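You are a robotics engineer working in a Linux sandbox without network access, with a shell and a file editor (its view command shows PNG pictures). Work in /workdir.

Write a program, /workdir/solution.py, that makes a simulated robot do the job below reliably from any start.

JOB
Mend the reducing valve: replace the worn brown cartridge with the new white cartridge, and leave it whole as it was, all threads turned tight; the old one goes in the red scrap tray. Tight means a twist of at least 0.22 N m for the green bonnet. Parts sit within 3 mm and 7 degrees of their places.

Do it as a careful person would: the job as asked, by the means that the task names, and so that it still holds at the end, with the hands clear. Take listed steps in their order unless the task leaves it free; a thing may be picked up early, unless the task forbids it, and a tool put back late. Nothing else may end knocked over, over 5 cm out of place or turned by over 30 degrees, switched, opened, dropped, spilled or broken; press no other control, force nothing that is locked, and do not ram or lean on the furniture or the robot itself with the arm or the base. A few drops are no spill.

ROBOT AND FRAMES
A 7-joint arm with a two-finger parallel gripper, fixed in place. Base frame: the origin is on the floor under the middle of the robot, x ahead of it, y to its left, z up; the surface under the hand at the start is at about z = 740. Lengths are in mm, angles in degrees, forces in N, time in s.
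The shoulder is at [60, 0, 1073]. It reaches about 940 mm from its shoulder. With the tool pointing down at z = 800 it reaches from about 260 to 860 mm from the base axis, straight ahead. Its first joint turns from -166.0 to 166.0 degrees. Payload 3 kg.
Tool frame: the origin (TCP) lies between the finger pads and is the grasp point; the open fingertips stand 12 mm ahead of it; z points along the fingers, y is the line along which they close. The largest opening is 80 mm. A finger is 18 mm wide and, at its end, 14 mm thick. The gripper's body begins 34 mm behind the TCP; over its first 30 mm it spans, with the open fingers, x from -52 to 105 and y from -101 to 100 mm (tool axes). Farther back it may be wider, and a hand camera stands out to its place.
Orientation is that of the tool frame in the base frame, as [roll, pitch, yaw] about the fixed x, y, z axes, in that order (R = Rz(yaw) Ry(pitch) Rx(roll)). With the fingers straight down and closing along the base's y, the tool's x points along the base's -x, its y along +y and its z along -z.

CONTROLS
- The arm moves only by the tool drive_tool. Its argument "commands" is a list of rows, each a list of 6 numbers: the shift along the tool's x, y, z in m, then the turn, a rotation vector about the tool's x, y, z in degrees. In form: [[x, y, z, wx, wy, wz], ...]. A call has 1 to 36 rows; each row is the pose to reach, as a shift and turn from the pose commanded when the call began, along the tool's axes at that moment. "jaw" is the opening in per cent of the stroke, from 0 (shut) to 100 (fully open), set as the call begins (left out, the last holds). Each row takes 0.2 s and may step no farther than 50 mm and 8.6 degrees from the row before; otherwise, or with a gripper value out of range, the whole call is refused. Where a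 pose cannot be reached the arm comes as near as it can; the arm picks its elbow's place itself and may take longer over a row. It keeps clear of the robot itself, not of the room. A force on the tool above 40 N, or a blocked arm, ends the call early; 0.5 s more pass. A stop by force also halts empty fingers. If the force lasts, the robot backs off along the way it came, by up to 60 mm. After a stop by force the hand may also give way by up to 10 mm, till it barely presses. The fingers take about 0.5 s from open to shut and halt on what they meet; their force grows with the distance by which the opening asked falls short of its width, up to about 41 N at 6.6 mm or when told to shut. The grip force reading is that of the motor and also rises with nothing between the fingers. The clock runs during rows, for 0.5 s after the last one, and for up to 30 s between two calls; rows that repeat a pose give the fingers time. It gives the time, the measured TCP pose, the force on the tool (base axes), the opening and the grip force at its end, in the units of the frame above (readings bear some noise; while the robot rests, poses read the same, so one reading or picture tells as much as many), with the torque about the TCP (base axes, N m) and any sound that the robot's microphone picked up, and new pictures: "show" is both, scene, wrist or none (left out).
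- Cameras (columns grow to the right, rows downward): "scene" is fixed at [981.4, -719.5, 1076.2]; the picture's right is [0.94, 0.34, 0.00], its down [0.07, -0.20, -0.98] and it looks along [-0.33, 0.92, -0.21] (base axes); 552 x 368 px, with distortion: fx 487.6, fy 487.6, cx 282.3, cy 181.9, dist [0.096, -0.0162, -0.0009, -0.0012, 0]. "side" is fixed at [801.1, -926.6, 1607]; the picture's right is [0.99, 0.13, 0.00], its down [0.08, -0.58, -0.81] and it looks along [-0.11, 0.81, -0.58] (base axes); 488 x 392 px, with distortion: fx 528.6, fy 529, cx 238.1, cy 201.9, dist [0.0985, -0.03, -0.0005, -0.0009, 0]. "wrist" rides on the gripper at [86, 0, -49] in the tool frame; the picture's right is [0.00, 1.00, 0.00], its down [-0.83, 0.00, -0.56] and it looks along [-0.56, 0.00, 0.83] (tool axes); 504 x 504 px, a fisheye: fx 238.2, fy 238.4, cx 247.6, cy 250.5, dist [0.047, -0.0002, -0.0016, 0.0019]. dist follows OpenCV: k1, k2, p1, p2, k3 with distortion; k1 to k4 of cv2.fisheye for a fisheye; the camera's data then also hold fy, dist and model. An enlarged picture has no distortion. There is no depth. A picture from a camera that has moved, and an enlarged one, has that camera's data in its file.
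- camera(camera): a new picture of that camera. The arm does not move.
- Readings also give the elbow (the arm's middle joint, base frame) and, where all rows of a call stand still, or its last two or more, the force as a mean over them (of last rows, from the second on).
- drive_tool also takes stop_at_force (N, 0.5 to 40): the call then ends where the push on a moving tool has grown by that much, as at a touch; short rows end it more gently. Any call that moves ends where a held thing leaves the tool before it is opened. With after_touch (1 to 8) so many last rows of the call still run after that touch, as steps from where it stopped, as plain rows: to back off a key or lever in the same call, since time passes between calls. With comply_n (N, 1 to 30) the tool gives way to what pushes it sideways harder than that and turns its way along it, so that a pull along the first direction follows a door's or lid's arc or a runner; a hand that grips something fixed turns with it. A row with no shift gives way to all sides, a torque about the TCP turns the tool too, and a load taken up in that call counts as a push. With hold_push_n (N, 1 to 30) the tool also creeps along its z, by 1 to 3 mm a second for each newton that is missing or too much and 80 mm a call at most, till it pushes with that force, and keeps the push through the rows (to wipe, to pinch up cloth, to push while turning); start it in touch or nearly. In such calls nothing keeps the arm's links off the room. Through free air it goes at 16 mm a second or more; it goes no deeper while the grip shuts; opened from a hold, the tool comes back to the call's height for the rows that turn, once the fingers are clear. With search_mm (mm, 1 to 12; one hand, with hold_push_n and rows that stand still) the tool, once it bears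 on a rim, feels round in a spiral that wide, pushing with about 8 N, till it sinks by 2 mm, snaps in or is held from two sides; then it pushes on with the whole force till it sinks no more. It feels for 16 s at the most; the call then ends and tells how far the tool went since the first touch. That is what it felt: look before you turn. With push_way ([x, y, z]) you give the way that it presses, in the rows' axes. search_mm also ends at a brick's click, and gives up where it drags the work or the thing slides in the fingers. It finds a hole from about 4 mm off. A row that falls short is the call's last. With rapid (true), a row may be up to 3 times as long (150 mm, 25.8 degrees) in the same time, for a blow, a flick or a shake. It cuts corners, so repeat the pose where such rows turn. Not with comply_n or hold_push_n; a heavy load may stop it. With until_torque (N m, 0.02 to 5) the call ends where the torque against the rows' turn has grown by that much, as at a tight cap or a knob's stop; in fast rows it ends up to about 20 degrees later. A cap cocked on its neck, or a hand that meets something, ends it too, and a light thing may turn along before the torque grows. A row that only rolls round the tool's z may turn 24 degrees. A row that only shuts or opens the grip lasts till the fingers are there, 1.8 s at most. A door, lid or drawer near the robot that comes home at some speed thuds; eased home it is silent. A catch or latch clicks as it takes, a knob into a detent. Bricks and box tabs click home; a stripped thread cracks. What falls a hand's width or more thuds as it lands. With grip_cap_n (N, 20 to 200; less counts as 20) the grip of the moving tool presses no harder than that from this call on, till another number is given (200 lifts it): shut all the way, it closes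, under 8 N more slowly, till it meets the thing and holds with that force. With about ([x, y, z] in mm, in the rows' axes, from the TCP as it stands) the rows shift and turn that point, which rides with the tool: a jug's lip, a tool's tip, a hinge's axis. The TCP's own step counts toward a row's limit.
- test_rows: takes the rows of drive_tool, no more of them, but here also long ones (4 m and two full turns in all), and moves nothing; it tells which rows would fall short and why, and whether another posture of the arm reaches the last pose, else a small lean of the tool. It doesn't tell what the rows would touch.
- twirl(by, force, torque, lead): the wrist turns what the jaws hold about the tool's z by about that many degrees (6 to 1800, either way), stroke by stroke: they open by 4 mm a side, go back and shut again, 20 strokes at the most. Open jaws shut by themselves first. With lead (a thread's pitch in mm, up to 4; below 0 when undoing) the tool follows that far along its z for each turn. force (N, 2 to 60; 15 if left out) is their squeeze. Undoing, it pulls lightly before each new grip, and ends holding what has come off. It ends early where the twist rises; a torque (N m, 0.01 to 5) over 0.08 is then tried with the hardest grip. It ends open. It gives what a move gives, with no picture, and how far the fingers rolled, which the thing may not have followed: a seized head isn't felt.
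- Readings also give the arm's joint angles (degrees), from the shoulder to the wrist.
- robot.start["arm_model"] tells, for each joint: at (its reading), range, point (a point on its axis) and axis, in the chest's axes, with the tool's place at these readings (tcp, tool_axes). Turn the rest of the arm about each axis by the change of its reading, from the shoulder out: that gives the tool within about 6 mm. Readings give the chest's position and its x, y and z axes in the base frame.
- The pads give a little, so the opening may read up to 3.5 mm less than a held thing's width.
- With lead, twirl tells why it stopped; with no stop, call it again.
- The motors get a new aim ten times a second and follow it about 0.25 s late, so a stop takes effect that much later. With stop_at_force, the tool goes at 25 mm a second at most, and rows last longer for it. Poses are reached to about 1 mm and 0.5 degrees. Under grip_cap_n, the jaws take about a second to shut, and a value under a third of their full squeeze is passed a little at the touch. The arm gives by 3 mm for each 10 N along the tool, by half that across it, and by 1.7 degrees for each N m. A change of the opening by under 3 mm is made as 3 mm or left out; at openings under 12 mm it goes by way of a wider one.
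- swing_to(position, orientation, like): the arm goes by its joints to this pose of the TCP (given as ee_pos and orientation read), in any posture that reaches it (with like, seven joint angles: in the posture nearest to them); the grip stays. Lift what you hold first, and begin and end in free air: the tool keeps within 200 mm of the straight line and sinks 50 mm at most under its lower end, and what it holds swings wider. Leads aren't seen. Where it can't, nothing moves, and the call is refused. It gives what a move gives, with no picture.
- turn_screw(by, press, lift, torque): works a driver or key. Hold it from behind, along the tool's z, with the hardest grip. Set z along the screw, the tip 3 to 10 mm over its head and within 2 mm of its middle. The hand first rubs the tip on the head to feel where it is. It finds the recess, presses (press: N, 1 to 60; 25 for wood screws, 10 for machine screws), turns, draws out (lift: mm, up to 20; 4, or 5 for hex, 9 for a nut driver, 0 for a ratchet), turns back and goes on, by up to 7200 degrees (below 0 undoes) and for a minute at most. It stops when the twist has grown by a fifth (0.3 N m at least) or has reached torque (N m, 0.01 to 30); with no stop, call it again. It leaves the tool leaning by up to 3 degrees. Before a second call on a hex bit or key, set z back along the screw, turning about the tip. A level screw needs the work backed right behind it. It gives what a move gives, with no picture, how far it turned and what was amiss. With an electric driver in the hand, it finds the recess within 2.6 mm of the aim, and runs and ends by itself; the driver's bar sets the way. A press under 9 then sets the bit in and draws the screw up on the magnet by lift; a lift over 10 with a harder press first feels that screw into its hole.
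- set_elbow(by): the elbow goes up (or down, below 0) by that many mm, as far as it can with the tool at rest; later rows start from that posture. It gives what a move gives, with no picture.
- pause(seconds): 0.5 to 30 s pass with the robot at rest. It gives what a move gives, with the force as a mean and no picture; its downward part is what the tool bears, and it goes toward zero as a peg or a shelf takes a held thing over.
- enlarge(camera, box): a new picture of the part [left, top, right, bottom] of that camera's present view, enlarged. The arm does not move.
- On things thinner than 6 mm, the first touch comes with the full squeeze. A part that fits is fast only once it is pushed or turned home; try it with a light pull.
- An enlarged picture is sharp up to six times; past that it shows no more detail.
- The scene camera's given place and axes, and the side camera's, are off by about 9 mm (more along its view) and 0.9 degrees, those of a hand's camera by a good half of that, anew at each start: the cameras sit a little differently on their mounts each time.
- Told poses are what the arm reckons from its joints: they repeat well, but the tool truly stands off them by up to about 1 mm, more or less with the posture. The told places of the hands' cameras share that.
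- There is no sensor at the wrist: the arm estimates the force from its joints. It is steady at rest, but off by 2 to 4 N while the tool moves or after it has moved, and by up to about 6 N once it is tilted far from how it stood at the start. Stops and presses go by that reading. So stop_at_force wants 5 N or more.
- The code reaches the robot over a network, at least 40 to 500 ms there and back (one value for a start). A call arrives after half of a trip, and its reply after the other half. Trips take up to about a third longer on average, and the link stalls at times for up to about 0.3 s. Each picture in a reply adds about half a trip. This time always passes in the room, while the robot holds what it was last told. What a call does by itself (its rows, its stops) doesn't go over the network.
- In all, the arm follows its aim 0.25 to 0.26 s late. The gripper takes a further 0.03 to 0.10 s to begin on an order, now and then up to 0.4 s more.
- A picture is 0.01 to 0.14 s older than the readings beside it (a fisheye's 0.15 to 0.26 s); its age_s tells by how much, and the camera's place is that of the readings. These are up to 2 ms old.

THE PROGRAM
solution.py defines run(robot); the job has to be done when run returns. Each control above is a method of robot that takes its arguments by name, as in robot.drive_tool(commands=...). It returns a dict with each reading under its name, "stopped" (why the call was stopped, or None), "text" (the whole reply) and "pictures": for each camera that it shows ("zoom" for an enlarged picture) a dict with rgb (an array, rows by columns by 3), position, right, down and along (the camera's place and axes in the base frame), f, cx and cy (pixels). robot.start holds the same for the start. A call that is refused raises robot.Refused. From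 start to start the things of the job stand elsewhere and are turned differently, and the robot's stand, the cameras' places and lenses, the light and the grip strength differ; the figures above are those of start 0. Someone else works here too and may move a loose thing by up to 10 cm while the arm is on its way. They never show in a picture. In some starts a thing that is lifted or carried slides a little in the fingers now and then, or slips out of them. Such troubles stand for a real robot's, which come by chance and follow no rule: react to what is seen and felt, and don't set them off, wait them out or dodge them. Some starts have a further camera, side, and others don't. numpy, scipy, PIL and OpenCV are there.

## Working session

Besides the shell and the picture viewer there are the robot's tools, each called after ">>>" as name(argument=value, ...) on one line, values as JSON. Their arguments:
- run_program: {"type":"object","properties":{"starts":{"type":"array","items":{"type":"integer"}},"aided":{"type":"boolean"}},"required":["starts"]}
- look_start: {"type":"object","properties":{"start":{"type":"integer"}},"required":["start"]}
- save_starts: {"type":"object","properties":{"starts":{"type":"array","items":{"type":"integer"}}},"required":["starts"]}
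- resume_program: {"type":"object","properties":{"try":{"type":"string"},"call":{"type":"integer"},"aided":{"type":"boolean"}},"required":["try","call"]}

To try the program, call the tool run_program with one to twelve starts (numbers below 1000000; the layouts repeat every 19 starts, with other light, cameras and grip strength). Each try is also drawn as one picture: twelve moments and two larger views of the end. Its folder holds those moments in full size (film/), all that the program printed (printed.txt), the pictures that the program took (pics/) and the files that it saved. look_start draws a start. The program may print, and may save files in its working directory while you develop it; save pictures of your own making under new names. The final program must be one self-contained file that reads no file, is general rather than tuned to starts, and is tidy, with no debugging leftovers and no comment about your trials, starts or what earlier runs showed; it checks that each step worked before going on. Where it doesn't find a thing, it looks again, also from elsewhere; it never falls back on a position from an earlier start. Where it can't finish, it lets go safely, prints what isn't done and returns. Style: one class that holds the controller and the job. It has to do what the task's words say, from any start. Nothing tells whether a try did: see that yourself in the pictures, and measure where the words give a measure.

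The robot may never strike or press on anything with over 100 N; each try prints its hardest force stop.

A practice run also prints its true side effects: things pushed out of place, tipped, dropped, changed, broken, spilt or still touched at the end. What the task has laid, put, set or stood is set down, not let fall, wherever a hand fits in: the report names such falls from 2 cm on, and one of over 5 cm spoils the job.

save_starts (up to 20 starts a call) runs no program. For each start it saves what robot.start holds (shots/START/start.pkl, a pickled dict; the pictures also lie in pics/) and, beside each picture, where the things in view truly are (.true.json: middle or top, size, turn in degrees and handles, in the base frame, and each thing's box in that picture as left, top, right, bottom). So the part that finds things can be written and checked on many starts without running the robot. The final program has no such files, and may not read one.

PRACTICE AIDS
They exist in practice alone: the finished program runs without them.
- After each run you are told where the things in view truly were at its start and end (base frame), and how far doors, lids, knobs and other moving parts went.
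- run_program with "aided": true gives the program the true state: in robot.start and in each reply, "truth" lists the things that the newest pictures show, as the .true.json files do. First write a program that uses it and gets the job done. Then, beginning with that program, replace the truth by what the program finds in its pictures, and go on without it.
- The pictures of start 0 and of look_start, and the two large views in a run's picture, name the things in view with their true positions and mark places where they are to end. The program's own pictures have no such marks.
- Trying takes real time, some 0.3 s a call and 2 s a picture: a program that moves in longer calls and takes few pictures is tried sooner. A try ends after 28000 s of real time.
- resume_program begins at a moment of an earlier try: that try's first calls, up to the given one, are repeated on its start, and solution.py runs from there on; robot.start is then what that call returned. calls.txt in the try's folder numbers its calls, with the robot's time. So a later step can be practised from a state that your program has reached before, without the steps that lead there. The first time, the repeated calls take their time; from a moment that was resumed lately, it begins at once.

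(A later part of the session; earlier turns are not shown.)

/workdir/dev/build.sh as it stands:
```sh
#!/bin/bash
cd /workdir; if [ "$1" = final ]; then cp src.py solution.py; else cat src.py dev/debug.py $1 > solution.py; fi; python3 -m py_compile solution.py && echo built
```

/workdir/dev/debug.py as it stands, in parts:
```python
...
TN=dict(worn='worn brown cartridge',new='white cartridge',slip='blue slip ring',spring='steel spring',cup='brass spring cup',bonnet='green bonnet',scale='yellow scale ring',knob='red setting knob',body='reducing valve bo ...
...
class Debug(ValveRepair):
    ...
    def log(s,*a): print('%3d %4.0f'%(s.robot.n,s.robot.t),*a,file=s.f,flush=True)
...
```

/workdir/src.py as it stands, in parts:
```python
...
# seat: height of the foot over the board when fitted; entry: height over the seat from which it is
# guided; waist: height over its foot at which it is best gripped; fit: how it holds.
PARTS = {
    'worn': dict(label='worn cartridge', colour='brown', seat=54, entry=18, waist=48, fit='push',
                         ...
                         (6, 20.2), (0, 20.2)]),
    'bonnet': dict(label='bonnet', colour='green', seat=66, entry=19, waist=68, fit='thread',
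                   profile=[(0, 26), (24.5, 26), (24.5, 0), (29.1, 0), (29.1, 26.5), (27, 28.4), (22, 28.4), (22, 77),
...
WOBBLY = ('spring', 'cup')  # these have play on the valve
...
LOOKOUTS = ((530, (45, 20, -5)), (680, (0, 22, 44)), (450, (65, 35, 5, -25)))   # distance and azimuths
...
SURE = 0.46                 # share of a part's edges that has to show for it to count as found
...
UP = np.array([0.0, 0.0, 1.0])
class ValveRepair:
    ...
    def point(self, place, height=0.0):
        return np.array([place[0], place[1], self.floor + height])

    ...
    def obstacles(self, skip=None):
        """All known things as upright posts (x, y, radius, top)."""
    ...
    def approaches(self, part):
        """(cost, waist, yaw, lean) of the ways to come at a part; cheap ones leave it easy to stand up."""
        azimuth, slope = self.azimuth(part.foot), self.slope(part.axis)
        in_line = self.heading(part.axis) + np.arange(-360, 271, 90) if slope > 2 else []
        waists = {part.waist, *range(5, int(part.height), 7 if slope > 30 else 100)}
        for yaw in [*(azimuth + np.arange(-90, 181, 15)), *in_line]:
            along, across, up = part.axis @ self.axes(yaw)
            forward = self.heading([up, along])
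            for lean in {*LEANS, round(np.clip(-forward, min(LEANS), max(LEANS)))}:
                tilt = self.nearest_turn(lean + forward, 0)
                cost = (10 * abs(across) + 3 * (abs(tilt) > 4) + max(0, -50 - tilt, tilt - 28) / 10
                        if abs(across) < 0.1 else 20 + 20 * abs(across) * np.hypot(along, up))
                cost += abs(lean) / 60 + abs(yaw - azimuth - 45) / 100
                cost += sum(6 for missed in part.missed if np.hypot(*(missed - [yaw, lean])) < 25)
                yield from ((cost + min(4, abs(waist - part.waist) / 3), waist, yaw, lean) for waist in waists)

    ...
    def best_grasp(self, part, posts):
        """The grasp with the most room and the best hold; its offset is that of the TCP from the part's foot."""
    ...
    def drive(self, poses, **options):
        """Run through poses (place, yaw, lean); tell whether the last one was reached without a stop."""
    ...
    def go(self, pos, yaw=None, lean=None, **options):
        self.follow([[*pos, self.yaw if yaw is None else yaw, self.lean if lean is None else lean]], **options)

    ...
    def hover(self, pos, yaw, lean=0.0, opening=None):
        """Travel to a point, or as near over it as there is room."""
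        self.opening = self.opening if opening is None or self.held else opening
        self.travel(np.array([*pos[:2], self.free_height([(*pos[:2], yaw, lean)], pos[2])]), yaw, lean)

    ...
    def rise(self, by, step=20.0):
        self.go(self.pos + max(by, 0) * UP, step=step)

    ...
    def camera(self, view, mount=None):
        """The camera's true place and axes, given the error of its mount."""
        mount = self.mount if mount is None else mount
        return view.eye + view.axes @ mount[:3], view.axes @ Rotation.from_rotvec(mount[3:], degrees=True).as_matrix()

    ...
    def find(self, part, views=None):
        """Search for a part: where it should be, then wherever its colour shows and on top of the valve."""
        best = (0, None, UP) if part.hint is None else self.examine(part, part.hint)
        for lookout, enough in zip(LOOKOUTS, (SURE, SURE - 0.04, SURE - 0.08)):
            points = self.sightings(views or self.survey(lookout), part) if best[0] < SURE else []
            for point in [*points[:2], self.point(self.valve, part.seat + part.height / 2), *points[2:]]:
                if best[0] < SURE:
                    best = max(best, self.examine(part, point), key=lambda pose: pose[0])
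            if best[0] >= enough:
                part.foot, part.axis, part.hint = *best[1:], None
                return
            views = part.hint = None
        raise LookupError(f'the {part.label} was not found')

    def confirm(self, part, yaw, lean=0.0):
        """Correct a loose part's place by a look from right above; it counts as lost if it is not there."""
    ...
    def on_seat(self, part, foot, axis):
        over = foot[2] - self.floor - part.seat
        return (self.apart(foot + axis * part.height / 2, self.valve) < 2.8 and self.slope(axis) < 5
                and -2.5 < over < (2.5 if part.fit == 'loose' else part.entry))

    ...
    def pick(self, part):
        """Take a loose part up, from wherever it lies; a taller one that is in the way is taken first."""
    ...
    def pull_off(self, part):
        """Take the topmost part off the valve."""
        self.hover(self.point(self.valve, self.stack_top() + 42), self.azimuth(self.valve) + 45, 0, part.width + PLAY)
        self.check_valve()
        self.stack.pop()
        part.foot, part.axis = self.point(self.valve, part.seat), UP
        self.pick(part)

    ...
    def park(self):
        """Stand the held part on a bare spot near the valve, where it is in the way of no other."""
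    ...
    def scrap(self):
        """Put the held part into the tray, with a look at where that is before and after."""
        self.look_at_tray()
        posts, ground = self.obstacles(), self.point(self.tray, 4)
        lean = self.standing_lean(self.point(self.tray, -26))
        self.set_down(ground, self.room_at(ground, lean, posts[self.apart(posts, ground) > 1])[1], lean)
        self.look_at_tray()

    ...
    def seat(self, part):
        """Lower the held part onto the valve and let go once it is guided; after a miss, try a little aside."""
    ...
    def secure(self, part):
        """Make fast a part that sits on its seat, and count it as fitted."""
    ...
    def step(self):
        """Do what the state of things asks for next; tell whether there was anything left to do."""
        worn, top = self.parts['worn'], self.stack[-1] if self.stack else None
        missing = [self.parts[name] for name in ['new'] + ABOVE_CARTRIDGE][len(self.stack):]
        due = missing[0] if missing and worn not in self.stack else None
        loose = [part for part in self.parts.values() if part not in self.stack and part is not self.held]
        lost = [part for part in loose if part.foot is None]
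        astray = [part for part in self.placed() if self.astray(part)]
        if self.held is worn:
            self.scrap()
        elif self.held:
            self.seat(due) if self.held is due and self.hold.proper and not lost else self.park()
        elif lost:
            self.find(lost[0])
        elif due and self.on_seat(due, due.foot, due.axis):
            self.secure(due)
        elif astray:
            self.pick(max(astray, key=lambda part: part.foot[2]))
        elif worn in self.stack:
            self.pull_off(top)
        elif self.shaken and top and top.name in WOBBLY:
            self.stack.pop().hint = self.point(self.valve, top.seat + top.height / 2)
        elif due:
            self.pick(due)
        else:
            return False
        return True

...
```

```bash
cd /workdir
python3 - <<'E'
s=open('src.py').read()
def rep(a,b):
    global s
    assert s.count(a)==1,(s.count(a),a)
    s=s.replace(a,b)
rep("seat=66, entry=19, waist=68,","seat=66, entry=19, waist=74,")
rep("""# guided; waist: height over its foot at which it is best gripped; fit: how it holds.
""","""# guided; waist: height over its foot at which it is best gripped (on the bonnet, its solid cap and not the
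# seam under that, in which a pad can catch); fit: how it holds.
""")
rep("*range(5, int(part.height), 7 if slope > 30 else 100)}","*range(part.waist % 9, int(part.height), 9 if slope > 30 else 100)}")
rep("""        if self.held is worn:
            self.scrap()
        elif self.held:
            self.seat(due) if self.held is due and self.hold.proper and not lost else self.park()
        elif lost:
            self.find(lost[0])
        elif due and self.on_seat(due, due.foot, due.axis):
            self.secure(due)
        elif astray:
            self.pick(max(astray, key=lambda part: part.foot[2]))
        elif worn in self.stack:
            self.pull_off(top)
        elif self.shaken and top and top.name in WOBBLY:
""","""        unsure = self.shaken and top and top.name in WOBBLY  # it has to be seen again before it is covered
        if self.held is worn:
            self.scrap()
        elif self.held:
            self.seat(due) if self.held is due and self.hold.proper and not lost and not unsure else self.park()
        elif lost:
            self.find(lost[0])
        elif due and self.on_seat(due, due.foot, due.axis) and not (unsure and due.fit == 'thread'):
            self.secure(due)
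        elif astray:
            self.shaken = True
            self.pick(max(astray, key=lambda part: part.foot[2]))
        elif worn in self.stack:
            self.pull_off(top)
        elif unsure:
""")
rep("""        for lookout, enough in zip(LOOKOUTS""","""        self.shaken |= best[0] < SURE
        for lookout, enough in zip(LOOKOUTS""")
open('src.py','w').write(s)
E
cat > dev/y5.py <<'E'
RANGES=dict(knob=(13,15.5),scale=(13,14.5),bonnet=(71.5,77.5),cup=(13,14.5),spring=(26,32),slip=(13,14.5),new=(45.5,50.5))
class Pinch(Debug):
    """Dev harness: many closings on each free part."""
    def where(s,p):
        s.robot.camera(camera='wrist'); t=s.robot.T[TN[p.name]]; return np.array(t['centre'],float),t['tilt']
    def series(s,p,r,n):
        s.confirm(p,s.best_grasp(p,s.obstacles(skip=p)).yaw)
        g=s.best_grasp(p,s.obstacles(skip=p)); op=min(p.width+16,80); s.hover(p.foot+g.offset+3*UP,g.yaw,0,op)
        c,_=s.where(p); bias=p.foot[:2]-c[:2]
        for i in range(n):
            s.go(s.point(c[:2]+bias+r.uniform(-.7,.7,2),r.uniform(*RANGES[p.name])),g.yaw+r.uniform(-7,7))
            ok=s.drive([(s.pos,s.yaw,0)],jaw=0); z=s.tcp[2]-749; gap=s.reading['finger_gap']
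            s.drive([(s.pos,s.yaw,0)],jaw=op/.8)
            c,tilt=s.where(p); off=(c-s.tcp)@s.tcp_rot
            s.log('TRIAL %s h %.2f ok %d gap %.1f stuck %d off %.1f %.1f tilt %d'%(p.name,z,ok,gap,abs(off[1])>4.5,off[0],off[1],tilt))
            if abs(off[1])>4.5 or tilt>8: raise LookupError('stuck')
        p.foot=s.point(c[:2]+bias); s.rise(60)
    def work(s):
        while len(s.stack)>1 or s.held or any(p.foot is None for p in s.parts.values() if p not in s.stack):
            try: s.step()
            except RuntimeError: pass
        r=np.random.default_rng(int(abs(np.sum(s.robot.start['joint angles']))*1000))
        for name in r.permutation(list(RANGES)):
            s.series(s.parts[name],r,dict(bonnet=50,spring=45,knob=35).get(name,18))
        raise LookupError('the experiment is over')
JOB=Pinch
E
dev/build.sh dev/y5.py
```

```text
built
```

>>> run_program(starts=[60,61,62,63,65,66,67,69,70,71], aided=true)

```text
start 60: the program ran to its end; ended at 605 s after 474 calls; force stops 0; side effects: none; picture: runs/035_start60/film.png
truly, at the start (base frame, mm): reducing valve body middle [585.0, 192.0, 788.0], turned -32.0 degrees; white cartridge middle [730.0, -27.0, 775.0], turned -2.0 degrees; yellow scale ring middle [585.0, 192.0, 898.0], turned -32.0 degrees; green bonnet middle [585.0, 192.0, 864.0], turned -32.0 degrees; red setting knob middle [585.0, 192.0, 913.0], turned -32.0 degrees; red scrap tray top [440.0, 388.0, 753.0], turned -47.0 degrees; red scrap tray middle [440.0, 388.0, 764.0], turned -47.0 degrees
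truly, at the end (base frame, mm): reducing valve body middle [585.0, 192.0, 788.0], turned -32.0 degrees; white cartridge middle [735.0, -32.0, 775.0], turned -2.0 degrees; blue slip ring middle [649.0, 12.0, 754.0], turned -66.0 degrees; steel spring middle [512.0, 112.0, 767.0], turned -39.0 degrees; brass spring cup middle [573.0, 62.0, 759.0], turned 1.0 degrees; yellow scale ring middle [753.0, 79.0, 753.0], turned 33.0 degrees; green bonnet middle [675.0, 275.0, 798.0], turned -102.0 degrees; red setting knob middle [623.0, 313.0, 759.0], turned -70.0 degrees; worn brown cartridge middle [585.0, 192.0, 829.0], turned -32.0 degrees; red scrap tray top [440.0, 388.0, 753.0], turned -47.0 degrees; grey kitting board middle [694.0, 255.0, 744.0], turned -47.0 degrees; red scrap tray middle [440.0, 388.0, 764.0], turned -47.0 degrees
Not done, as stuck. Not yet in place: worn cartridge, new cartridge, slip ring, spring, spring cup, bonnet, scale ring, setting knob.

start 61: the program ran to its end; ended at 550 s after 299 calls; force stops 0; side effects: none; picture: runs/035_start61/film.png
truly, at the start (base frame, mm): reducing valve body middle [526.0, 252.0, 788.0], turned -57.0 degrees; white cartridge middle [733.0, 40.0, 775.0], turned 176.0 degrees; yellow scale ring middle [526.0, 252.0, 898.0], turned -57.0 degrees; green bonnet middle [526.0, 252.0, 864.0], turned -57.0 degrees; red setting knob middle [526.0, 252.0, 913.0], turned -57.0 degrees; red scrap tray top [390.0, 468.0, 753.0], turned -46.0 degrees; red scrap tray middle [390.0, 468.0, 764.0], turned -46.0 degrees
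truly, at the end (base frame, mm): reducing valve body middle [526.0, 252.0, 788.0], turned -57.0 degrees; white cartridge middle [733.0, 40.0, 775.0], turned 176.0 degrees; blue slip ring middle [738.0, 170.0, 754.0], turned -73.0 degrees; steel spring middle [675.0, 138.0, 767.0], turned -12.0 degrees; brass spring cup middle [620.0, 89.0, 759.0], turned -31.0 degrees; yellow scale ring middle [700.0, 236.0, 753.0], turned -65.0 degrees; green bonnet middle [552.0, 457.0, 798.0], turned -118.0 degrees; red setting knob middle [650.0, 311.0, 759.0], turned -57.0 degrees; worn brown cartridge middle [526.0, 252.0, 829.0], turned -57.0 degrees; red scrap tray top [390.0, 468.0, 753.0], turned -46.0 degrees; leaflet middle [621.0, 594.0, 882.0], turned -46.0 degrees; grey kitting board middle [646.0, 340.0, 744.0], turned -46.0 degrees; red scrap tray middle [390.0, 468.0, 764.0], turned -46.0 degrees
Not done, as the bonnet is not at its place. Not yet in place: worn cartridge, new cartridge, slip ring, spring, spring cup, bonnet, scale ring, setting knob.

start 62: the program ran to its end; ended at 1011 s after 910 calls; force stops 0; side effects: none; picture: runs/035_start62/film.png
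truly, at the start (base frame, mm): reducing valve body middle [734.0, 241.0, 788.0], turned -52.0 degrees; white cartridge middle [915.0, 82.0, 775.0], turned -20.0 degrees; yellow scale ring middle [734.0, 241.0, 898.0], turned -52.0 degrees; green bonnet middle [734.0, 241.0, 864.0], turned -52.0 degrees; red setting knob middle [734.0, 241.0, 913.0], turned -52.0 degrees; red scrap tray top [585.0, 425.0, 753.0], turned -46.0 degrees; red scrap tray middle [585.0, 425.0, 764.0], turned -46.0 degrees
truly, at the end (base frame, mm): reducing valve body middle [734.0, 241.0, 788.0], turned -52.0 degrees; white cartridge middle [915.0, 82.0, 775.0], turned -20.0 degrees; blue slip ring middle [815.0, 5.0, 754.0], turned -26.0 degrees; steel spring middle [689.0, 78.0, 767.0], turned -27.0 degrees; brass spring cup middle [557.0, 286.0, 759.0], turned -42.0 degrees; yellow scale ring middle [803.0, 66.0, 753.0], turned -142.0 degrees; green bonnet middle [648.0, 161.0, 798.0], turned -131.0 degrees; red setting knob middle [602.0, 241.0, 759.0], turned -110.0 degrees; worn brown cartridge middle [734.0, 241.0, 829.0], turned -52.0 degrees; red scrap tray top [585.0, 425.0, 753.0], turned -46.0 degrees; grey kitting board middle [840.0, 295.0, 744.0], turned -46.0 degrees
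Not done, as the arm was stopped on its way. Not yet in place: worn cartridge, new cartridge, slip ring, spring, spring cup, bonnet, scale ring, setting knob.
The hand could not be lifted clear: the arm was stopped on its way.

start 63: the program ran to its end; ended at 800 s after 620 calls; force stops 0; side effects: none; picture: runs/035_start63/film.png
truly, at the start (base frame, mm): reducing valve body middle [644.0, 431.0, 788.0], turned -31.0 degrees; white cartridge middle [742.0, 253.0, 775.0], turned 8.0 degrees; yellow scale ring middle [644.0, 431.0, 898.0], turned -31.0 degrees; green bonnet middle [644.0, 431.0, 864.0], turned -31.0 degrees; red setting knob middle [644.0, 431.0, 913.0], turned -31.0 degrees; red scrap tray top [447.0, 537.0, 753.0], turned -42.0 degrees
truly, at the end (base frame, mm): reducing valve body middle [644.0, 431.0, 788.0], turned -31.0 degrees; white cartridge middle [743.0, 253.0, 775.0], turned 8.0 degrees; blue slip ring middle [738.0, 163.0, 754.0], turned -54.0 degrees; steel spring middle [565.0, 288.0, 767.0], turned -20.0 degrees; brass spring cup middle [662.0, 213.0, 759.0], turned -48.0 degrees; yellow scale ring middle [625.0, 288.0, 753.0], turned -10.0 degrees; green bonnet middle [478.0, 372.0, 798.0], turned -101.0 degrees; red setting knob middle [509.0, 312.0, 759.0], turned -75.0 degrees; worn brown cartridge middle [644.0, 431.0, 829.0], turned -31.0 degrees; red scrap tray top [447.0, 537.0, 753.0], turned -42.0 degrees; grey kitting board middle [710.0, 425.0, 744.0], turned -42.0 degrees; red scrap tray middle [447.0, 537.0, 764.0], turned -42.0 degrees; leaflet middle [670.0, 677.0, 882.0], turned -42.0 degrees
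Not done, as the setting knob is not at its place. Not yet in place: worn cartridge, new cartridge, slip ring, spring, spring cup, bonnet, scale ring, setting knob.

start 65: the program ran to its end; ended at 387 s after 227 calls; force stops 1, the hardest at 40 N; side effects: none; picture: runs/035_start65/film.png
truly, at the start (base frame, mm): reducing valve body middle [644.0, 222.0, 788.0], turned -52.0 degrees; white cartridge middle [741.0, 330.0, 775.0], turned -82.0 degrees; yellow scale ring middle [644.0, 222.0, 898.0], turned -52.0 degrees; green bonnet middle [644.0, 222.0, 864.0], turned -52.0 degrees; red setting knob middle [644.0, 222.0, 913.0], turned -52.0 degrees; red scrap tray top [514.0, 448.0, 753.0], turned -47.0 degrees
truly, at the end (base frame, mm): reducing valve body middle [644.0, 222.0, 788.0], turned -52.0 degrees; white cartridge middle [736.0, 331.0, 775.0], turned -86.0 degrees; blue slip ring middle [825.0, -12.0, 754.0], turned -134.0 degrees; steel spring middle [537.0, 199.0, 767.0], turned -89.0 degrees; brass spring cup middle [475.0, 312.0, 759.0], turned 9.0 degrees; yellow scale ring middle [676.0, 387.0, 753.0], turned -100.0 degrees; green bonnet middle [763.0, 63.0, 798.0], turned -142.0 degrees; red setting knob middle [788.0, 237.0, 759.0], turned -129.0 degrees; worn brown cartridge middle [644.0, 222.0, 829.0], turned -52.0 degrees; red scrap tray top [514.0, 448.0, 753.0], turned -47.0 degrees; leaflet middle [747.0, 570.0, 882.0], turned -47.0 degrees; grey kitting board middle [767.0, 315.0, 744.0], turned -47.0 degrees; red scrap tray middle [514.0, 448.0, 764.0], turned -47.0 degrees
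Not done, as the arm was stopped on its way. Not yet in place: worn cartridge, new cartridge, slip ring, spring, spring cup, bonnet, scale ring, setting knob.

start 66: the program ran to its end; ended at 636 s after 390 calls; force stops 1, the hardest at 40 N; side effects: none; picture: runs/035_start66/film.png
truly, at the start (base frame, mm): reducing valve body middle [565.0, 172.0, 788.0], turned -43.0 degrees; white cartridge middle [779.0, 56.0, 775.0], turned -141.0 degrees; yellow scale ring middle [565.0, 172.0, 898.0], turned -43.0 degrees; green bonnet middle [565.0, 172.0, 864.0], turned -43.0 degrees; red setting knob middle [565.0, 172.0, 913.0], turned -43.0 degrees; red scrap tray top [435.0, 411.0, 753.0], turned -48.0 degrees; red scrap tray middle [435.0, 411.0, 764.0], turned -48.0 degrees; grey kitting board middle [687.0, 275.0, 744.0], turned -48.0 degrees; leaflet middle [670.0, 530.0, 882.0], turned -48.0 degrees
truly, at the end (base frame, mm): reducing valve body middle [565.0, 172.0, 788.0], turned -43.0 degrees; white cartridge middle [786.0, -38.0, 775.0], turned -136.0 degrees; blue slip ring middle [412.0, 274.0, 754.0], turned 7.0 degrees; steel spring middle [550.0, 337.0, 767.0], turned 0.0 degrees; brass spring cup middle [700.0, 51.0, 759.0], turned 18.0 degrees; yellow scale ring middle [625.0, 312.0, 753.0], turned -62.0 degrees; green bonnet middle [763.0, 173.0, 798.0], turned -119.0 degrees; red setting knob middle [688.0, 237.0, 759.0], turned 79.0 degrees; worn brown cartridge middle [565.0, 172.0, 829.0], turned -43.0 degrees; red scrap tray top [435.0, 411.0, 753.0], turned -48.0 degrees; grey kitting board middle [687.0, 275.0, 744.0], turned -48.0 degrees
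Not done, as the arm was stopped on its way. Not yet in place: worn cartridge, new cartridge, slip ring, spring, spring cup, bonnet, scale ring, setting knob.

start 67: the program ran to its end; ended at 1155 s after 1023 calls; force stops 1, the hardest at 40 N; side effects: none; picture: runs/035_start67/film.png
truly, at the start (base frame, mm): reducing valve body middle [669.0, 294.0, 788.0], turned -36.0 degrees; white cartridge middle [785.0, 55.0, 775.0], turned 0.0 degrees; yellow scale ring middle [669.0, 294.0, 898.0], turned -36.0 degrees; green bonnet middle [669.0, 294.0, 864.0], turned -36.0 degrees; red setting knob middle [669.0, 294.0, 913.0], turned -36.0 degrees; red scrap tray top [443.0, 499.0, 753.0], turned -45.0 degrees
truly, at the end (base frame, mm): reducing valve body middle [669.0, 294.0, 788.0], turned -36.0 degrees; white cartridge middle [851.0, 35.0, 775.0], turned 3.0 degrees; blue slip ring middle [482.0, 332.0, 754.0], turned -128.0 degrees; steel spring middle [501.0, 261.0, 767.0], turned -90.0 degrees; brass spring cup middle [812.0, 179.0, 759.0], turned -106.0 degrees; yellow scale ring middle [568.0, 208.0, 753.0], turned -70.0 degrees; green bonnet middle [716.0, 93.0, 798.0], turned -127.0 degrees; red setting knob middle [674.0, 161.0, 759.0], turned -33.0 degrees; worn brown cartridge middle [669.0, 294.0, 829.0], turned -36.0 degrees; red scrap tray top [443.0, 499.0, 753.0], turned -45.0 degrees; grey kitting board middle [702.0, 377.0, 744.0], turned -45.0 degrees
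Not done, as the experiment is over. Not yet in place: worn cartridge, new cartridge, slip ring, spring, spring cup, bonnet, scale ring, setting knob.

start 69: the program ran to its end; ended at 1336 s after 986 calls; force stops 0; side effects: none; picture: runs/035_start69/film.png
truly, at the start (base frame, mm): reducing valve body middle [702.0, 194.0, 788.0], turned -75.0 degrees; white cartridge middle [803.0, -10.0, 775.0], turned 9.0 degrees; yellow scale ring middle [702.0, 194.0, 898.0], turned -75.0 degrees; green bonnet middle [702.0, 194.0, 864.0], turned -75.0 degrees; red setting knob middle [702.0, 194.0, 913.0], turned -75.0 degrees; red scrap tray top [474.0, 404.0, 753.0], turned -44.0 degrees
truly, at the end (base frame, mm): reducing valve body middle [702.0, 194.0, 788.0], turned -75.0 degrees; white cartridge middle [800.0, -8.0, 775.0], turned 5.0 degrees; blue slip ring middle [820.0, 75.0, 754.0], turned 154.0 degrees; steel spring middle [603.0, 94.0, 767.0], turned -61.0 degrees; brass spring cup middle [710.0, 16.0, 759.0], turned -32.0 degrees; yellow scale ring middle [560.0, 248.0, 753.0], turned -110.0 degrees; green bonnet middle [628.0, 372.0, 798.0], turned -140.0 degrees; red setting knob middle [556.0, 178.0, 759.0], turned -104.0 degrees; worn brown cartridge middle [702.0, 194.0, 829.0], turned -75.0 degrees; red scrap tray top [474.0, 404.0, 753.0], turned -44.0 degrees; grey kitting board middle [734.0, 285.0, 744.0], turned -44.0 degrees; red scrap tray middle [474.0, 404.0, 764.0], turned -44.0 degrees
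Not done, as the experiment is over. Not yet in place: worn cartridge, new cartridge, slip ring, spring, spring cup, bonnet, scale ring, setting knob.

start 70: the program ran to its end; ended at 1289 s after 988 calls; force stops 0; side effects: none; picture: runs/035_start70/film.png
truly, at the start (base frame, mm): reducing valve body middle [709.0, 205.0, 788.0], turned -53.0 degrees; white cartridge middle [854.0, 110.0, 775.0], turned 24.0 degrees; yellow scale ring middle [709.0, 205.0, 898.0], turned -53.0 degrees; green bonnet middle [709.0, 205.0, 864.0], turned -53.0 degrees; red setting knob middle [709.0, 205.0, 913.0], turned -53.0 degrees; red scrap tray top [491.0, 414.0, 753.0], turned -47.0 degrees; red scrap tray middle [491.0, 414.0, 764.0], turned -47.0 degrees
truly, at the end (base frame, mm): reducing valve body middle [709.0, 205.0, 788.0], turned -53.0 degrees; white cartridge middle [851.0, 111.0, 775.0], turned 24.0 degrees; blue slip ring middle [775.0, -25.0, 754.0], turned -71.0 degrees; steel spring middle [767.0, 55.0, 767.0], turned -35.0 degrees; brass spring cup middle [696.0, 27.0, 759.0], turned -67.0 degrees; yellow scale ring middle [632.0, 92.0, 753.0], turned -48.0 degrees; green bonnet middle [523.0, 223.0, 798.0], turned -119.0 degrees; red setting knob middle [589.0, 158.0, 759.0], turned -87.0 degrees; worn brown cartridge middle [709.0, 205.0, 829.0], turned -53.0 degrees; red scrap tray top [491.0, 414.0, 753.0], turned -47.0 degrees; grey kitting board middle [745.0, 281.0, 744.0], turned -47.0 degrees
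Not done, as the experiment is over. Not yet in place: worn cartridge, new cartridge, slip ring, spring, spring cup, bonnet, scale ring, setting knob.

start 71: the program ran to its end; ended at 1096 s after 988 calls; force stops 0; side effects: none; picture: runs/035_start71/film.png
truly, at the start (base frame, mm): reducing valve body middle [629.0, 142.0, 788.0], turned -41.0 degrees; white cartridge middle [836.0, 93.0, 775.0], turned -22.0 degrees; yellow scale ring middle [629.0, 142.0, 898.0], turned -41.0 degrees; green bonnet middle [629.0, 142.0, 864.0], turned -41.0 degrees; red setting knob middle [629.0, 142.0, 913.0], turned -41.0 degrees; red scrap tray top [470.0, 363.0, 753.0], turned -47.0 degrees
truly, at the end (base frame, mm): reducing valve body middle [629.0, 142.0, 788.0], turned -41.0 degrees; white cartridge middle [831.0, 96.0, 775.0], turned -23.0 degrees; blue slip ring middle [450.0, 208.0, 754.0], turned 32.0 degrees; steel spring middle [545.0, 82.0, 767.0], turned -21.0 degrees; brass spring cup middle [748.0, -2.0, 759.0], turned -117.0 degrees; yellow scale ring middle [651.0, 301.0, 753.0], turned -73.0 degrees; green bonnet middle [707.0, 243.0, 798.0], turned -88.0 degrees; red setting knob middle [751.0, 181.0, 759.0], turned -10.0 degrees; worn brown cartridge middle [629.0, 142.0, 829.0], turned -41.0 degrees; red scrap tray top [469.0, 363.0, 753.0], turned -47.0 degrees; leaflet middle [702.0, 486.0, 882.0], turned -47.0 degrees; grey kitting board middle [724.0, 232.0, 744.0], turned -47.0 degrees; red scrap tray middle [469.0, 363.0, 764.0], turned -47.0 degrees
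Not done, as the experiment is over. Not yet in place: worn cartridge, new cartridge, slip ring, spring, spring cup, bonnet, scale ring, setting knob.
```

```bash
cd /workdir; python3 - <<'E'
import glob,re,numpy as np,collections
R=collections.defaultdict(list)
for f in sorted(glob.glob('runs/035*/log.txt')):
    for l in open(f):
        m=re.search(r'TRIAL (\w+) h ([\d.]+) ok (\d) gap ([\d.]+) stuck (\d) off ([-\d.]+) ([-\d.]+)',l)
        if m:
            R[m[1]].append([float(x) for x in m.groups()[1:]])
            if m[5]=='1' or m[3]=='0' or abs(float(m[7]))>2.6: print(f[5:16],l.strip())
for k,v in R.items():
    v=np.array(v); print(k,len(v),'h %.1f-%.1f'%(v[:,0].min(),v[:,0].max()),'stuck',v[:,3].sum(),'stops',(v[:,1]==0).sum(),'offy sd %.1f'%v[:,5].std())
E
for s in 60 62 65 66; do echo == $s; grep -v "true \[" runs/035_start$s/log.txt | tail -7 | sed -E 's/ +/ /g' | cut -c1-330; done; grep -h "passed its limit" runs/035*/log.txt | sed -E 's/ +/ /g' | cut -c1-170
```

```text
035_start60 470  598 TRIAL cup h 12.30 ok 1 gap 31.9 stuck 1 off 0.0 5.5 tilt 0
035_start67 437  611 TRIAL spring h 30.70 ok 0 gap 22.5 stuck 0 off 0.5 -0.0 tilt 0
035_start71 366  515 TRIAL bonnet h 76.10 ok 1 gap 42.5 stuck 0 off 0.5 2.9 tilt 0
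knob 210 h 12.9-18.1 stuck 0.0 stops 0 offy sd 0.4
scale 108 h 12.3-15.7 stuck 0.0 stops 0 offy sd 0.4
new 126 h 45.5-51.7 stuck 0.0 stops 0 offy sd 0.6
cup 115 h 12.3-15.7 stuck 1.0 stops 0 offy sd 0.7
slip 108 h 12.7-15.4 stuck 0.0 stops 0 offy sd 0.4
bonnet 350 h 70.6-78.9 stuck 0.0 stops 0 offy sd 0.6
spring 270 h 25.5-32.7 stuck 0.0 stops 1 offy sd 0.4
== 60
450 580 TRIAL cup h 12.80 ok 1 gap 31.5 stuck 0 off 1.1 0.0 tilt 0
454 583 TRIAL cup h 13.80 ok 1 gap 31.5 stuck 0 off -1.2 0.3 tilt 0
458 587 TRIAL cup h 13.90 ok 1 gap 31.9 stuck 0 off -0.7 -0.1 tilt 0
462 591 TRIAL cup h 13.50 ok 1 gap 31.5 stuck 0 off -0.5 -0.0 tilt 0
466 594 TRIAL cup h 13.20 ok 1 gap 31.5 stuck 0 off -0.2 -0.1 tilt 0
470 598 TRIAL cup h 12.30 ok 1 gap 31.9 stuck 1 off 0.0 5.5 tilt 0
474 604 END real 610 cpu 14
== 62
892 989 TRIAL slip h 13.50 ok 1 gap 44.1 stuck 0 off -1.4 0.2 tilt 0
896 993 TRIAL slip h 13.50 ok 1 gap 43.4 stuck 0 off -2.5 0.3 tilt 0
900 997 TRIAL slip h 12.80 ok 1 gap 44.1 stuck 0 off -1.3 0.4 tilt 0
904 1001 TRIAL slip h 13.50 ok 1 gap 43.5 stuck 0 off -3.0 0.7 tilt 0
906 1005 drive {'jaw': np.float64(51.25)} 12 [865.0, 42.6, 832.6] [179.7, 0.2, -142.7] F [0.4, 0.3, 0.7] M [-0.06, 0.13, 0.07] gap 40.6 0.1 ['out of reach, approached as far as the arm can: row 6 (row 6: the arm is stretched; short by 12.0 mm and 3.0 degrees)']
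907 1008 drive {} 14 [862.2, 42.3, 949.6] [-179.6, 0.2, -142.7] F [1.0, 0.0, -0.2] M [-0.19, 0.03, 0.2] gap 40.6 0.0 ['out of reach, approached as far as the arm can: row 9 (row 9: the arm is stretched; short by 20.0 mm and 0.0 degrees)']
910 1010 END real 964 cpu 19
== 65
201 358 TRIAL new h 50.30 ok 1 gap 12.8 stuck 0 off -0.8 -0.3 tilt 0
205 361 TRIAL new h 50.70 ok 1 gap 12.8 stuck 0 off 0.2 0.3 tilt 0
209 365 TRIAL new h 49.80 ok 1 gap 12.6 stuck 0 off 0.5 0.5 tilt 0
213 368 TRIAL new h 47.30 ok 1 gap 12.8 stuck 0 off -0.9 -0.7 tilt 0
217 372 TRIAL new h 46.70 ok 1 gap 12.8 stuck 0 off -0.2 -0.0 tilt 0
223 380 drive {} 3 [673.8, 387.1, 761.4] [180.0, 0.0, -108.1] F [2.2, 0.8, 0.1] M [-0.13, 0.45, -0.21] gap 61.6 0.0 in row 3: the force on the tool passed its limit at 40 N (the readi []
227 387 END real 377 cpu 11
== 66
364 602 TRIAL bonnet h 73.80 ok 1 gap 43.4 stuck 0 off 1.8 -0.5 tilt 0
368 607 TRIAL bonnet h 72.80 ok 1 gap 43.4 stuck 0 off -0.1 1.0 tilt 0
372 611 TRIAL bonnet h 71.00 ok 1 gap 43.7 stuck 0 off 1.7 -0.3 tilt 0
376 615 TRIAL bonnet h 70.80 ok 1 gap 43.7 stuck 0 off 0.8 0.4 tilt 0
380 619 TRIAL bonnet h 74.00 ok 1 gap 43.1 stuck 0 off 0.2 -0.8 tilt 0
386 629 drive {} 3 [700.2, 50.3, 761.4] [179.9, -0.4, -178.1] F [-1.0, 0.9, 0.3] M [-0.12, -0.01, -0.08] gap 48.2 0.0 in row 3: the force on the tool passed its limit at 40 N (the readi []
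390 636 END real 642 cpu 46
223 380 drive {} 3 [673.8, 387.1, 761.4] [180.0, 0.0, -108.1] F [2.2, 0.8, 0.1] M [-0.13, 0.45, -0.21] gap 61.6 0.0 in row 3: the force on the tool passed its limit at 40
386 629 drive {} 3 [700.2, 50.3, 761.4] [179.9, -0.4, -178.1] F [-1.0, 0.9, 0.3] M [-0.12, -0.01, -0.08] gap 48.2 0.0 in row 3: the force on the tool passed its limit at 
435 610 drive {'jaw': 0} 1 [501.1, 261.6, 779.7] [180.0, -0.1, -113.0] F [-0.8, -0.1, 0.2] M [-0.09, 0.1, -0.02] gap 22.5 43.4 in row 1: the force on the tool passed its 
```

```bash
cd /workdir; ls; awk 'length>120' src.py; wc -l src.py; cat dev/build.sh; cat dev/debug.py
```

```text
__pycache__
dev
pics
runs
shots
solution.py
src.py
start0
1255 src.py
#!/bin/bash
cd /workdir; if [ "$1" = final ]; then cp src.py solution.py; else cat src.py dev/debug.py $1 > solution.py; fi; python3 -m py_compile solution.py && echo built


import time as _t, traceback as _tb, pickle as _pk
np.set_printoptions(precision=1,suppress=True,linewidth=200)
TN=dict(worn='worn brown cartridge',new='white cartridge',slip='blue slip ring',spring='steel spring',cup='brass spring cup',bonnet='green bonnet',scale='yellow scale ring',knob='red setting knob',body='reducing valve body',tray='red scrap tray',leaflet='leaflet')
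class Spy:
    def __init__(s,r,log):
        s.r=r; s.start=r.start; s.Refused=r.Refused; s.T={}; s.n=0; s.log=log; s.t=0; s.fresh=set(); s.last=None
    def __getattr__(s,name):
        f=getattr(s.r,name)
        def g(**kw):
            o=f(**kw); s.n+=1; s.t=o.get('time',s.t)
            if o.get('truth'): s.fresh=set()
            for t in o.get('truth') or []:
                if 'centre' not in t: continue
                old=s.T.get(t['name']); s.T[t['name']]=t; s.fresh.add(t['name'])
                if old and t['name'] in (TN['body'],TN['tray'],TN['leaflet']) and (np.abs(np.subtract(old['centre'],t['centre'])).max()>1 or abs(old['yaw']-t['yaw'])>1): s.log('!! MOVED',t['name'],old['centre'],old['yaw'],t['centre'],t['yaw'])
            heard=[l for l in o['text'].split('\n') if 'heard' in l or 'out of reach' in l]
            if name=='drive_tool' and (o['stopped'] or heard or 'until_torque' in kw):
                s.log('   drive',{k:v for k,v in kw.items() if k!='commands'},len(kw['commands']),o['ee_pos'],o['orientation'],'F',o['force'],'M',o['moment'],'gap',o['finger_gap'],o['finger_force'],(o['stopped'] or '')[8:75],heard)
            return o
        return g
def _slim(v): return Record(**{k:x for k,x in vars(v).items() if k not in('lab','edges','stripes')})
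class Debug(ValveRepair):
    def __init__(s,robot):
        s.f=open('log.txt','w'); s.k=0
        super().__init__(Spy(robot,s.log))
    def log(s,*a): print('%3d %4.0f'%(s.robot.n,s.robot.t),*a,file=s.f,flush=True)
    def tr(s,name):
        t=s.robot.T.get(TN[name])
        if not t: return None
        return np.array([*t['centre'][:2],t['foot_top_z'][0]]),t['tilt'],TN[name] in s.robot.fresh
    def trs(s,name,est=None):
        t=s.tr(name)
        if t is None: return ''
        return 'true %s tilt %s%s'%(t[0],t[1],'' if t[2] else ' (old)')+('' if est is None else ' ERR %s'%(est-t[0]))
    def est(s,part,foot,axis):
        return np.array([*(foot+axis*part.height/2)[:2],foot[2]+s.underside(part,axis)])
    def fit(s,views,profiles,pose,*a,**k):
        v,sc=super().fit(views,profiles,pose,*a,**k)
        s.lastfit=(views,profiles,pose(v),sc); return v,sc
    def keep(s,tag):
        views,profiles,(foot,axes,mount),sc=s.lastfit
        ims=[]
        for i,view in enumerate(views):
            im=view.rgb.copy(); P,_=s.outline(view,profiles,foot,axes)
            if len(P):
                for u in s.project(view,foot+P@axes.T,mount)[::2]: cv2.circle(im,(int(u[0]*16),int(u[1]*16)),12,(0,255,255),-1,cv2.LINE_AA,4)
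            ims.append(cv2.resize(im,(500,500)))
        cv2.imwrite('f%03d_%s.jpg'%(s.robot.n,tag),np.hstack(ims)[...,::-1])
    def solve_mount(s,views):
        ok=super().solve_mount(views); s.log('mount',s.mount,ok,'score %.2f'%s.lastfit[3],s.trs('body',s.point(s.valve))); return ok
    def calibrate(s):
        r=super().calibrate(); s.log('calibrated',r,'floor %.1f'%s.floor); return r
    def locate(s,views,profiles,foot,axis=UP,*a,**k):
        r=super().locate(views,profiles,foot,axis,*a,**k)
        names=[n for n,p in s.parts.items() if p is profiles] or ['body']
        e=r[0] if names[0]=='body' else s.est(s.parts[names[0]],r[0],axis)
        s.log(' locate',names[0],len(views),r[0],'shift',r[0]-foot,'score %.2f'%r[1],s.trs(names[0],e)); s.keep(names[0]); return r
    def any_pose(s,views,part,middle):
        t0=_t.process_time(); sc,foot,axis=r=super().any_pose(views,part,middle)
        s.log(' pose',part.name,'at',middle,'->',foot,'slope %.0f head %.0f score %.2f'%(s.slope(axis),s.heading(axis),sc),s.trs(part.name,s.est(part,foot,axis)),'cpu %.1f'%(_t.process_time()-t0))
        s.lastfit=(views,part,(foot,s.frame(axis),None),sc); s.keep('pose_'+part.name)
        _pk.dump(dict(views=[_slim(v) for v in views],part=part.name,middle=middle,mount=s.mount,grey=s.grey,floor=s.floor,eye=s.eye,sight=s.sight,truth=s.robot.T.get(TN[part.name]),fresh=TN[part.name] in s.robot.fresh,result=r,T=dict(s.robot.T),valve=s.valve,table=np.packbits(s.table),stack=[p.name for p in s.stack]),open('e%03d_%s.pkl'%(s.robot.n,part.name),'wb'))
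        return r
    def sightings(s,views,part):
        r=super().sightings(views,part); s.log(' sightings',part.name,*r,s.trs(part.name))
        if s.first_views is not None: _pk.dump(dict(views=views,first=s.first_views,part=part.name,mount=s.mount,grey=s.grey,floor=s.floor,eye=s.eye,sight=s.sight,T=dict(s.robot.T),valve=s.valve,table=s.table,feet={n:p.foot for n,p in s.parts.items()}),open('s%03d_%s.pkl'%(s.robot.n,part.name),'wb'))
        return r
    def look_at_hold(s,*a,**k):
        h=s.hold.foot.copy(); part=s.held
        try: r=super().look_at_hold(*a,**k)
        finally:
            v=s.lastfit[0][0]; s.keep('hold_'+part.name); f,ax=s.held_pose(v.pos,v.rot)
            s.log(' hold',part.name,h,'->',s.hold.foot,'score %.2f'%s.lastfit[3],'gap',s.reading['finger_gap'],s.trs(part.name,s.est(part,f,ax)))
        return r
    def grip(s,part,width):
        r=super().grip(part,width); s.log(' grip',part.name,r,s.reading['finger_gap'],s.reading['finger_force'],'F',s.reading['force'],'off',s.tcp-s.pos,'q',s.reading['joint angles']); return r
    def stroke(s,turn,*a,**k):
        r=super().stroke(turn,*a,**k); s.log('  stroke',round(turn),r,'F',s.reading['force'],'M',s.reading['moment'],'off',s.tcp-s.pos); return r
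    def take(s,part,g):
        s.log(' take',part.name,part.foot+g.offset,'rating %.1f room %.1f yaw %.0f lean %.0f w %.1f open %.0f sq %d pr %d'%(g.rating,g.room,g.yaw,g.lean,g.width,g.opening,g.square,g.proper))
        super().take(part,g); s.log('  holds',s.hold.foot,s.hold.axis,'lean %.0f'%s.hold.lean,s.hold.proper)
def _wrap(name):
    def w(s,*a,**k):
        s.log(name.upper(),*[x.name if isinstance(x,Record) and hasattr(x,'name') else np.round(x,1) for x in a if not isinstance(x,(list,tuple)) and x is not None])
        try: return getattr(ValveRepair,name)(s,*a,**k)
        except Exception as e:
            s.log('!! in',name,type(e).__name__,e)
            if not isinstance(e,RuntimeError) and type(e) is not LookupError: s.log(_tb.format_exc())
            raise
    setattr(Debug,name,w)
for _n in ('pull_off','find','examine','pick','set_down','seat','secure','park','scrap','survey','measure_valve','let_go','press'):
    if hasattr(ValveRepair,_n): _wrap(_n)
JOB=Debug
def run(robot):
    t0=_t.time(); j=JOB(robot)
    try: j.run()
    except Exception: j.log(_tb.format_exc()); print('EXC',_tb.format_exc()[-120:]); j.robot.pause(seconds=2); j.robot.camera(camera='wrist'); j.robot.camera(camera='scene'); [j.log(n,j.trs(n)) for n in TN]
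    if len(j.stack)<7 or 'worn' in [p.name for p in j.stack]: j.robot.pause(seconds=2); j.robot.camera(camera='wrist'); j.robot.camera(camera='scene'); [j.log(n,j.trs(n)) for n in TN]
    j.log('END real %.0f cpu %.0f'%(_t.time()-t0,_t.process_time()))
```

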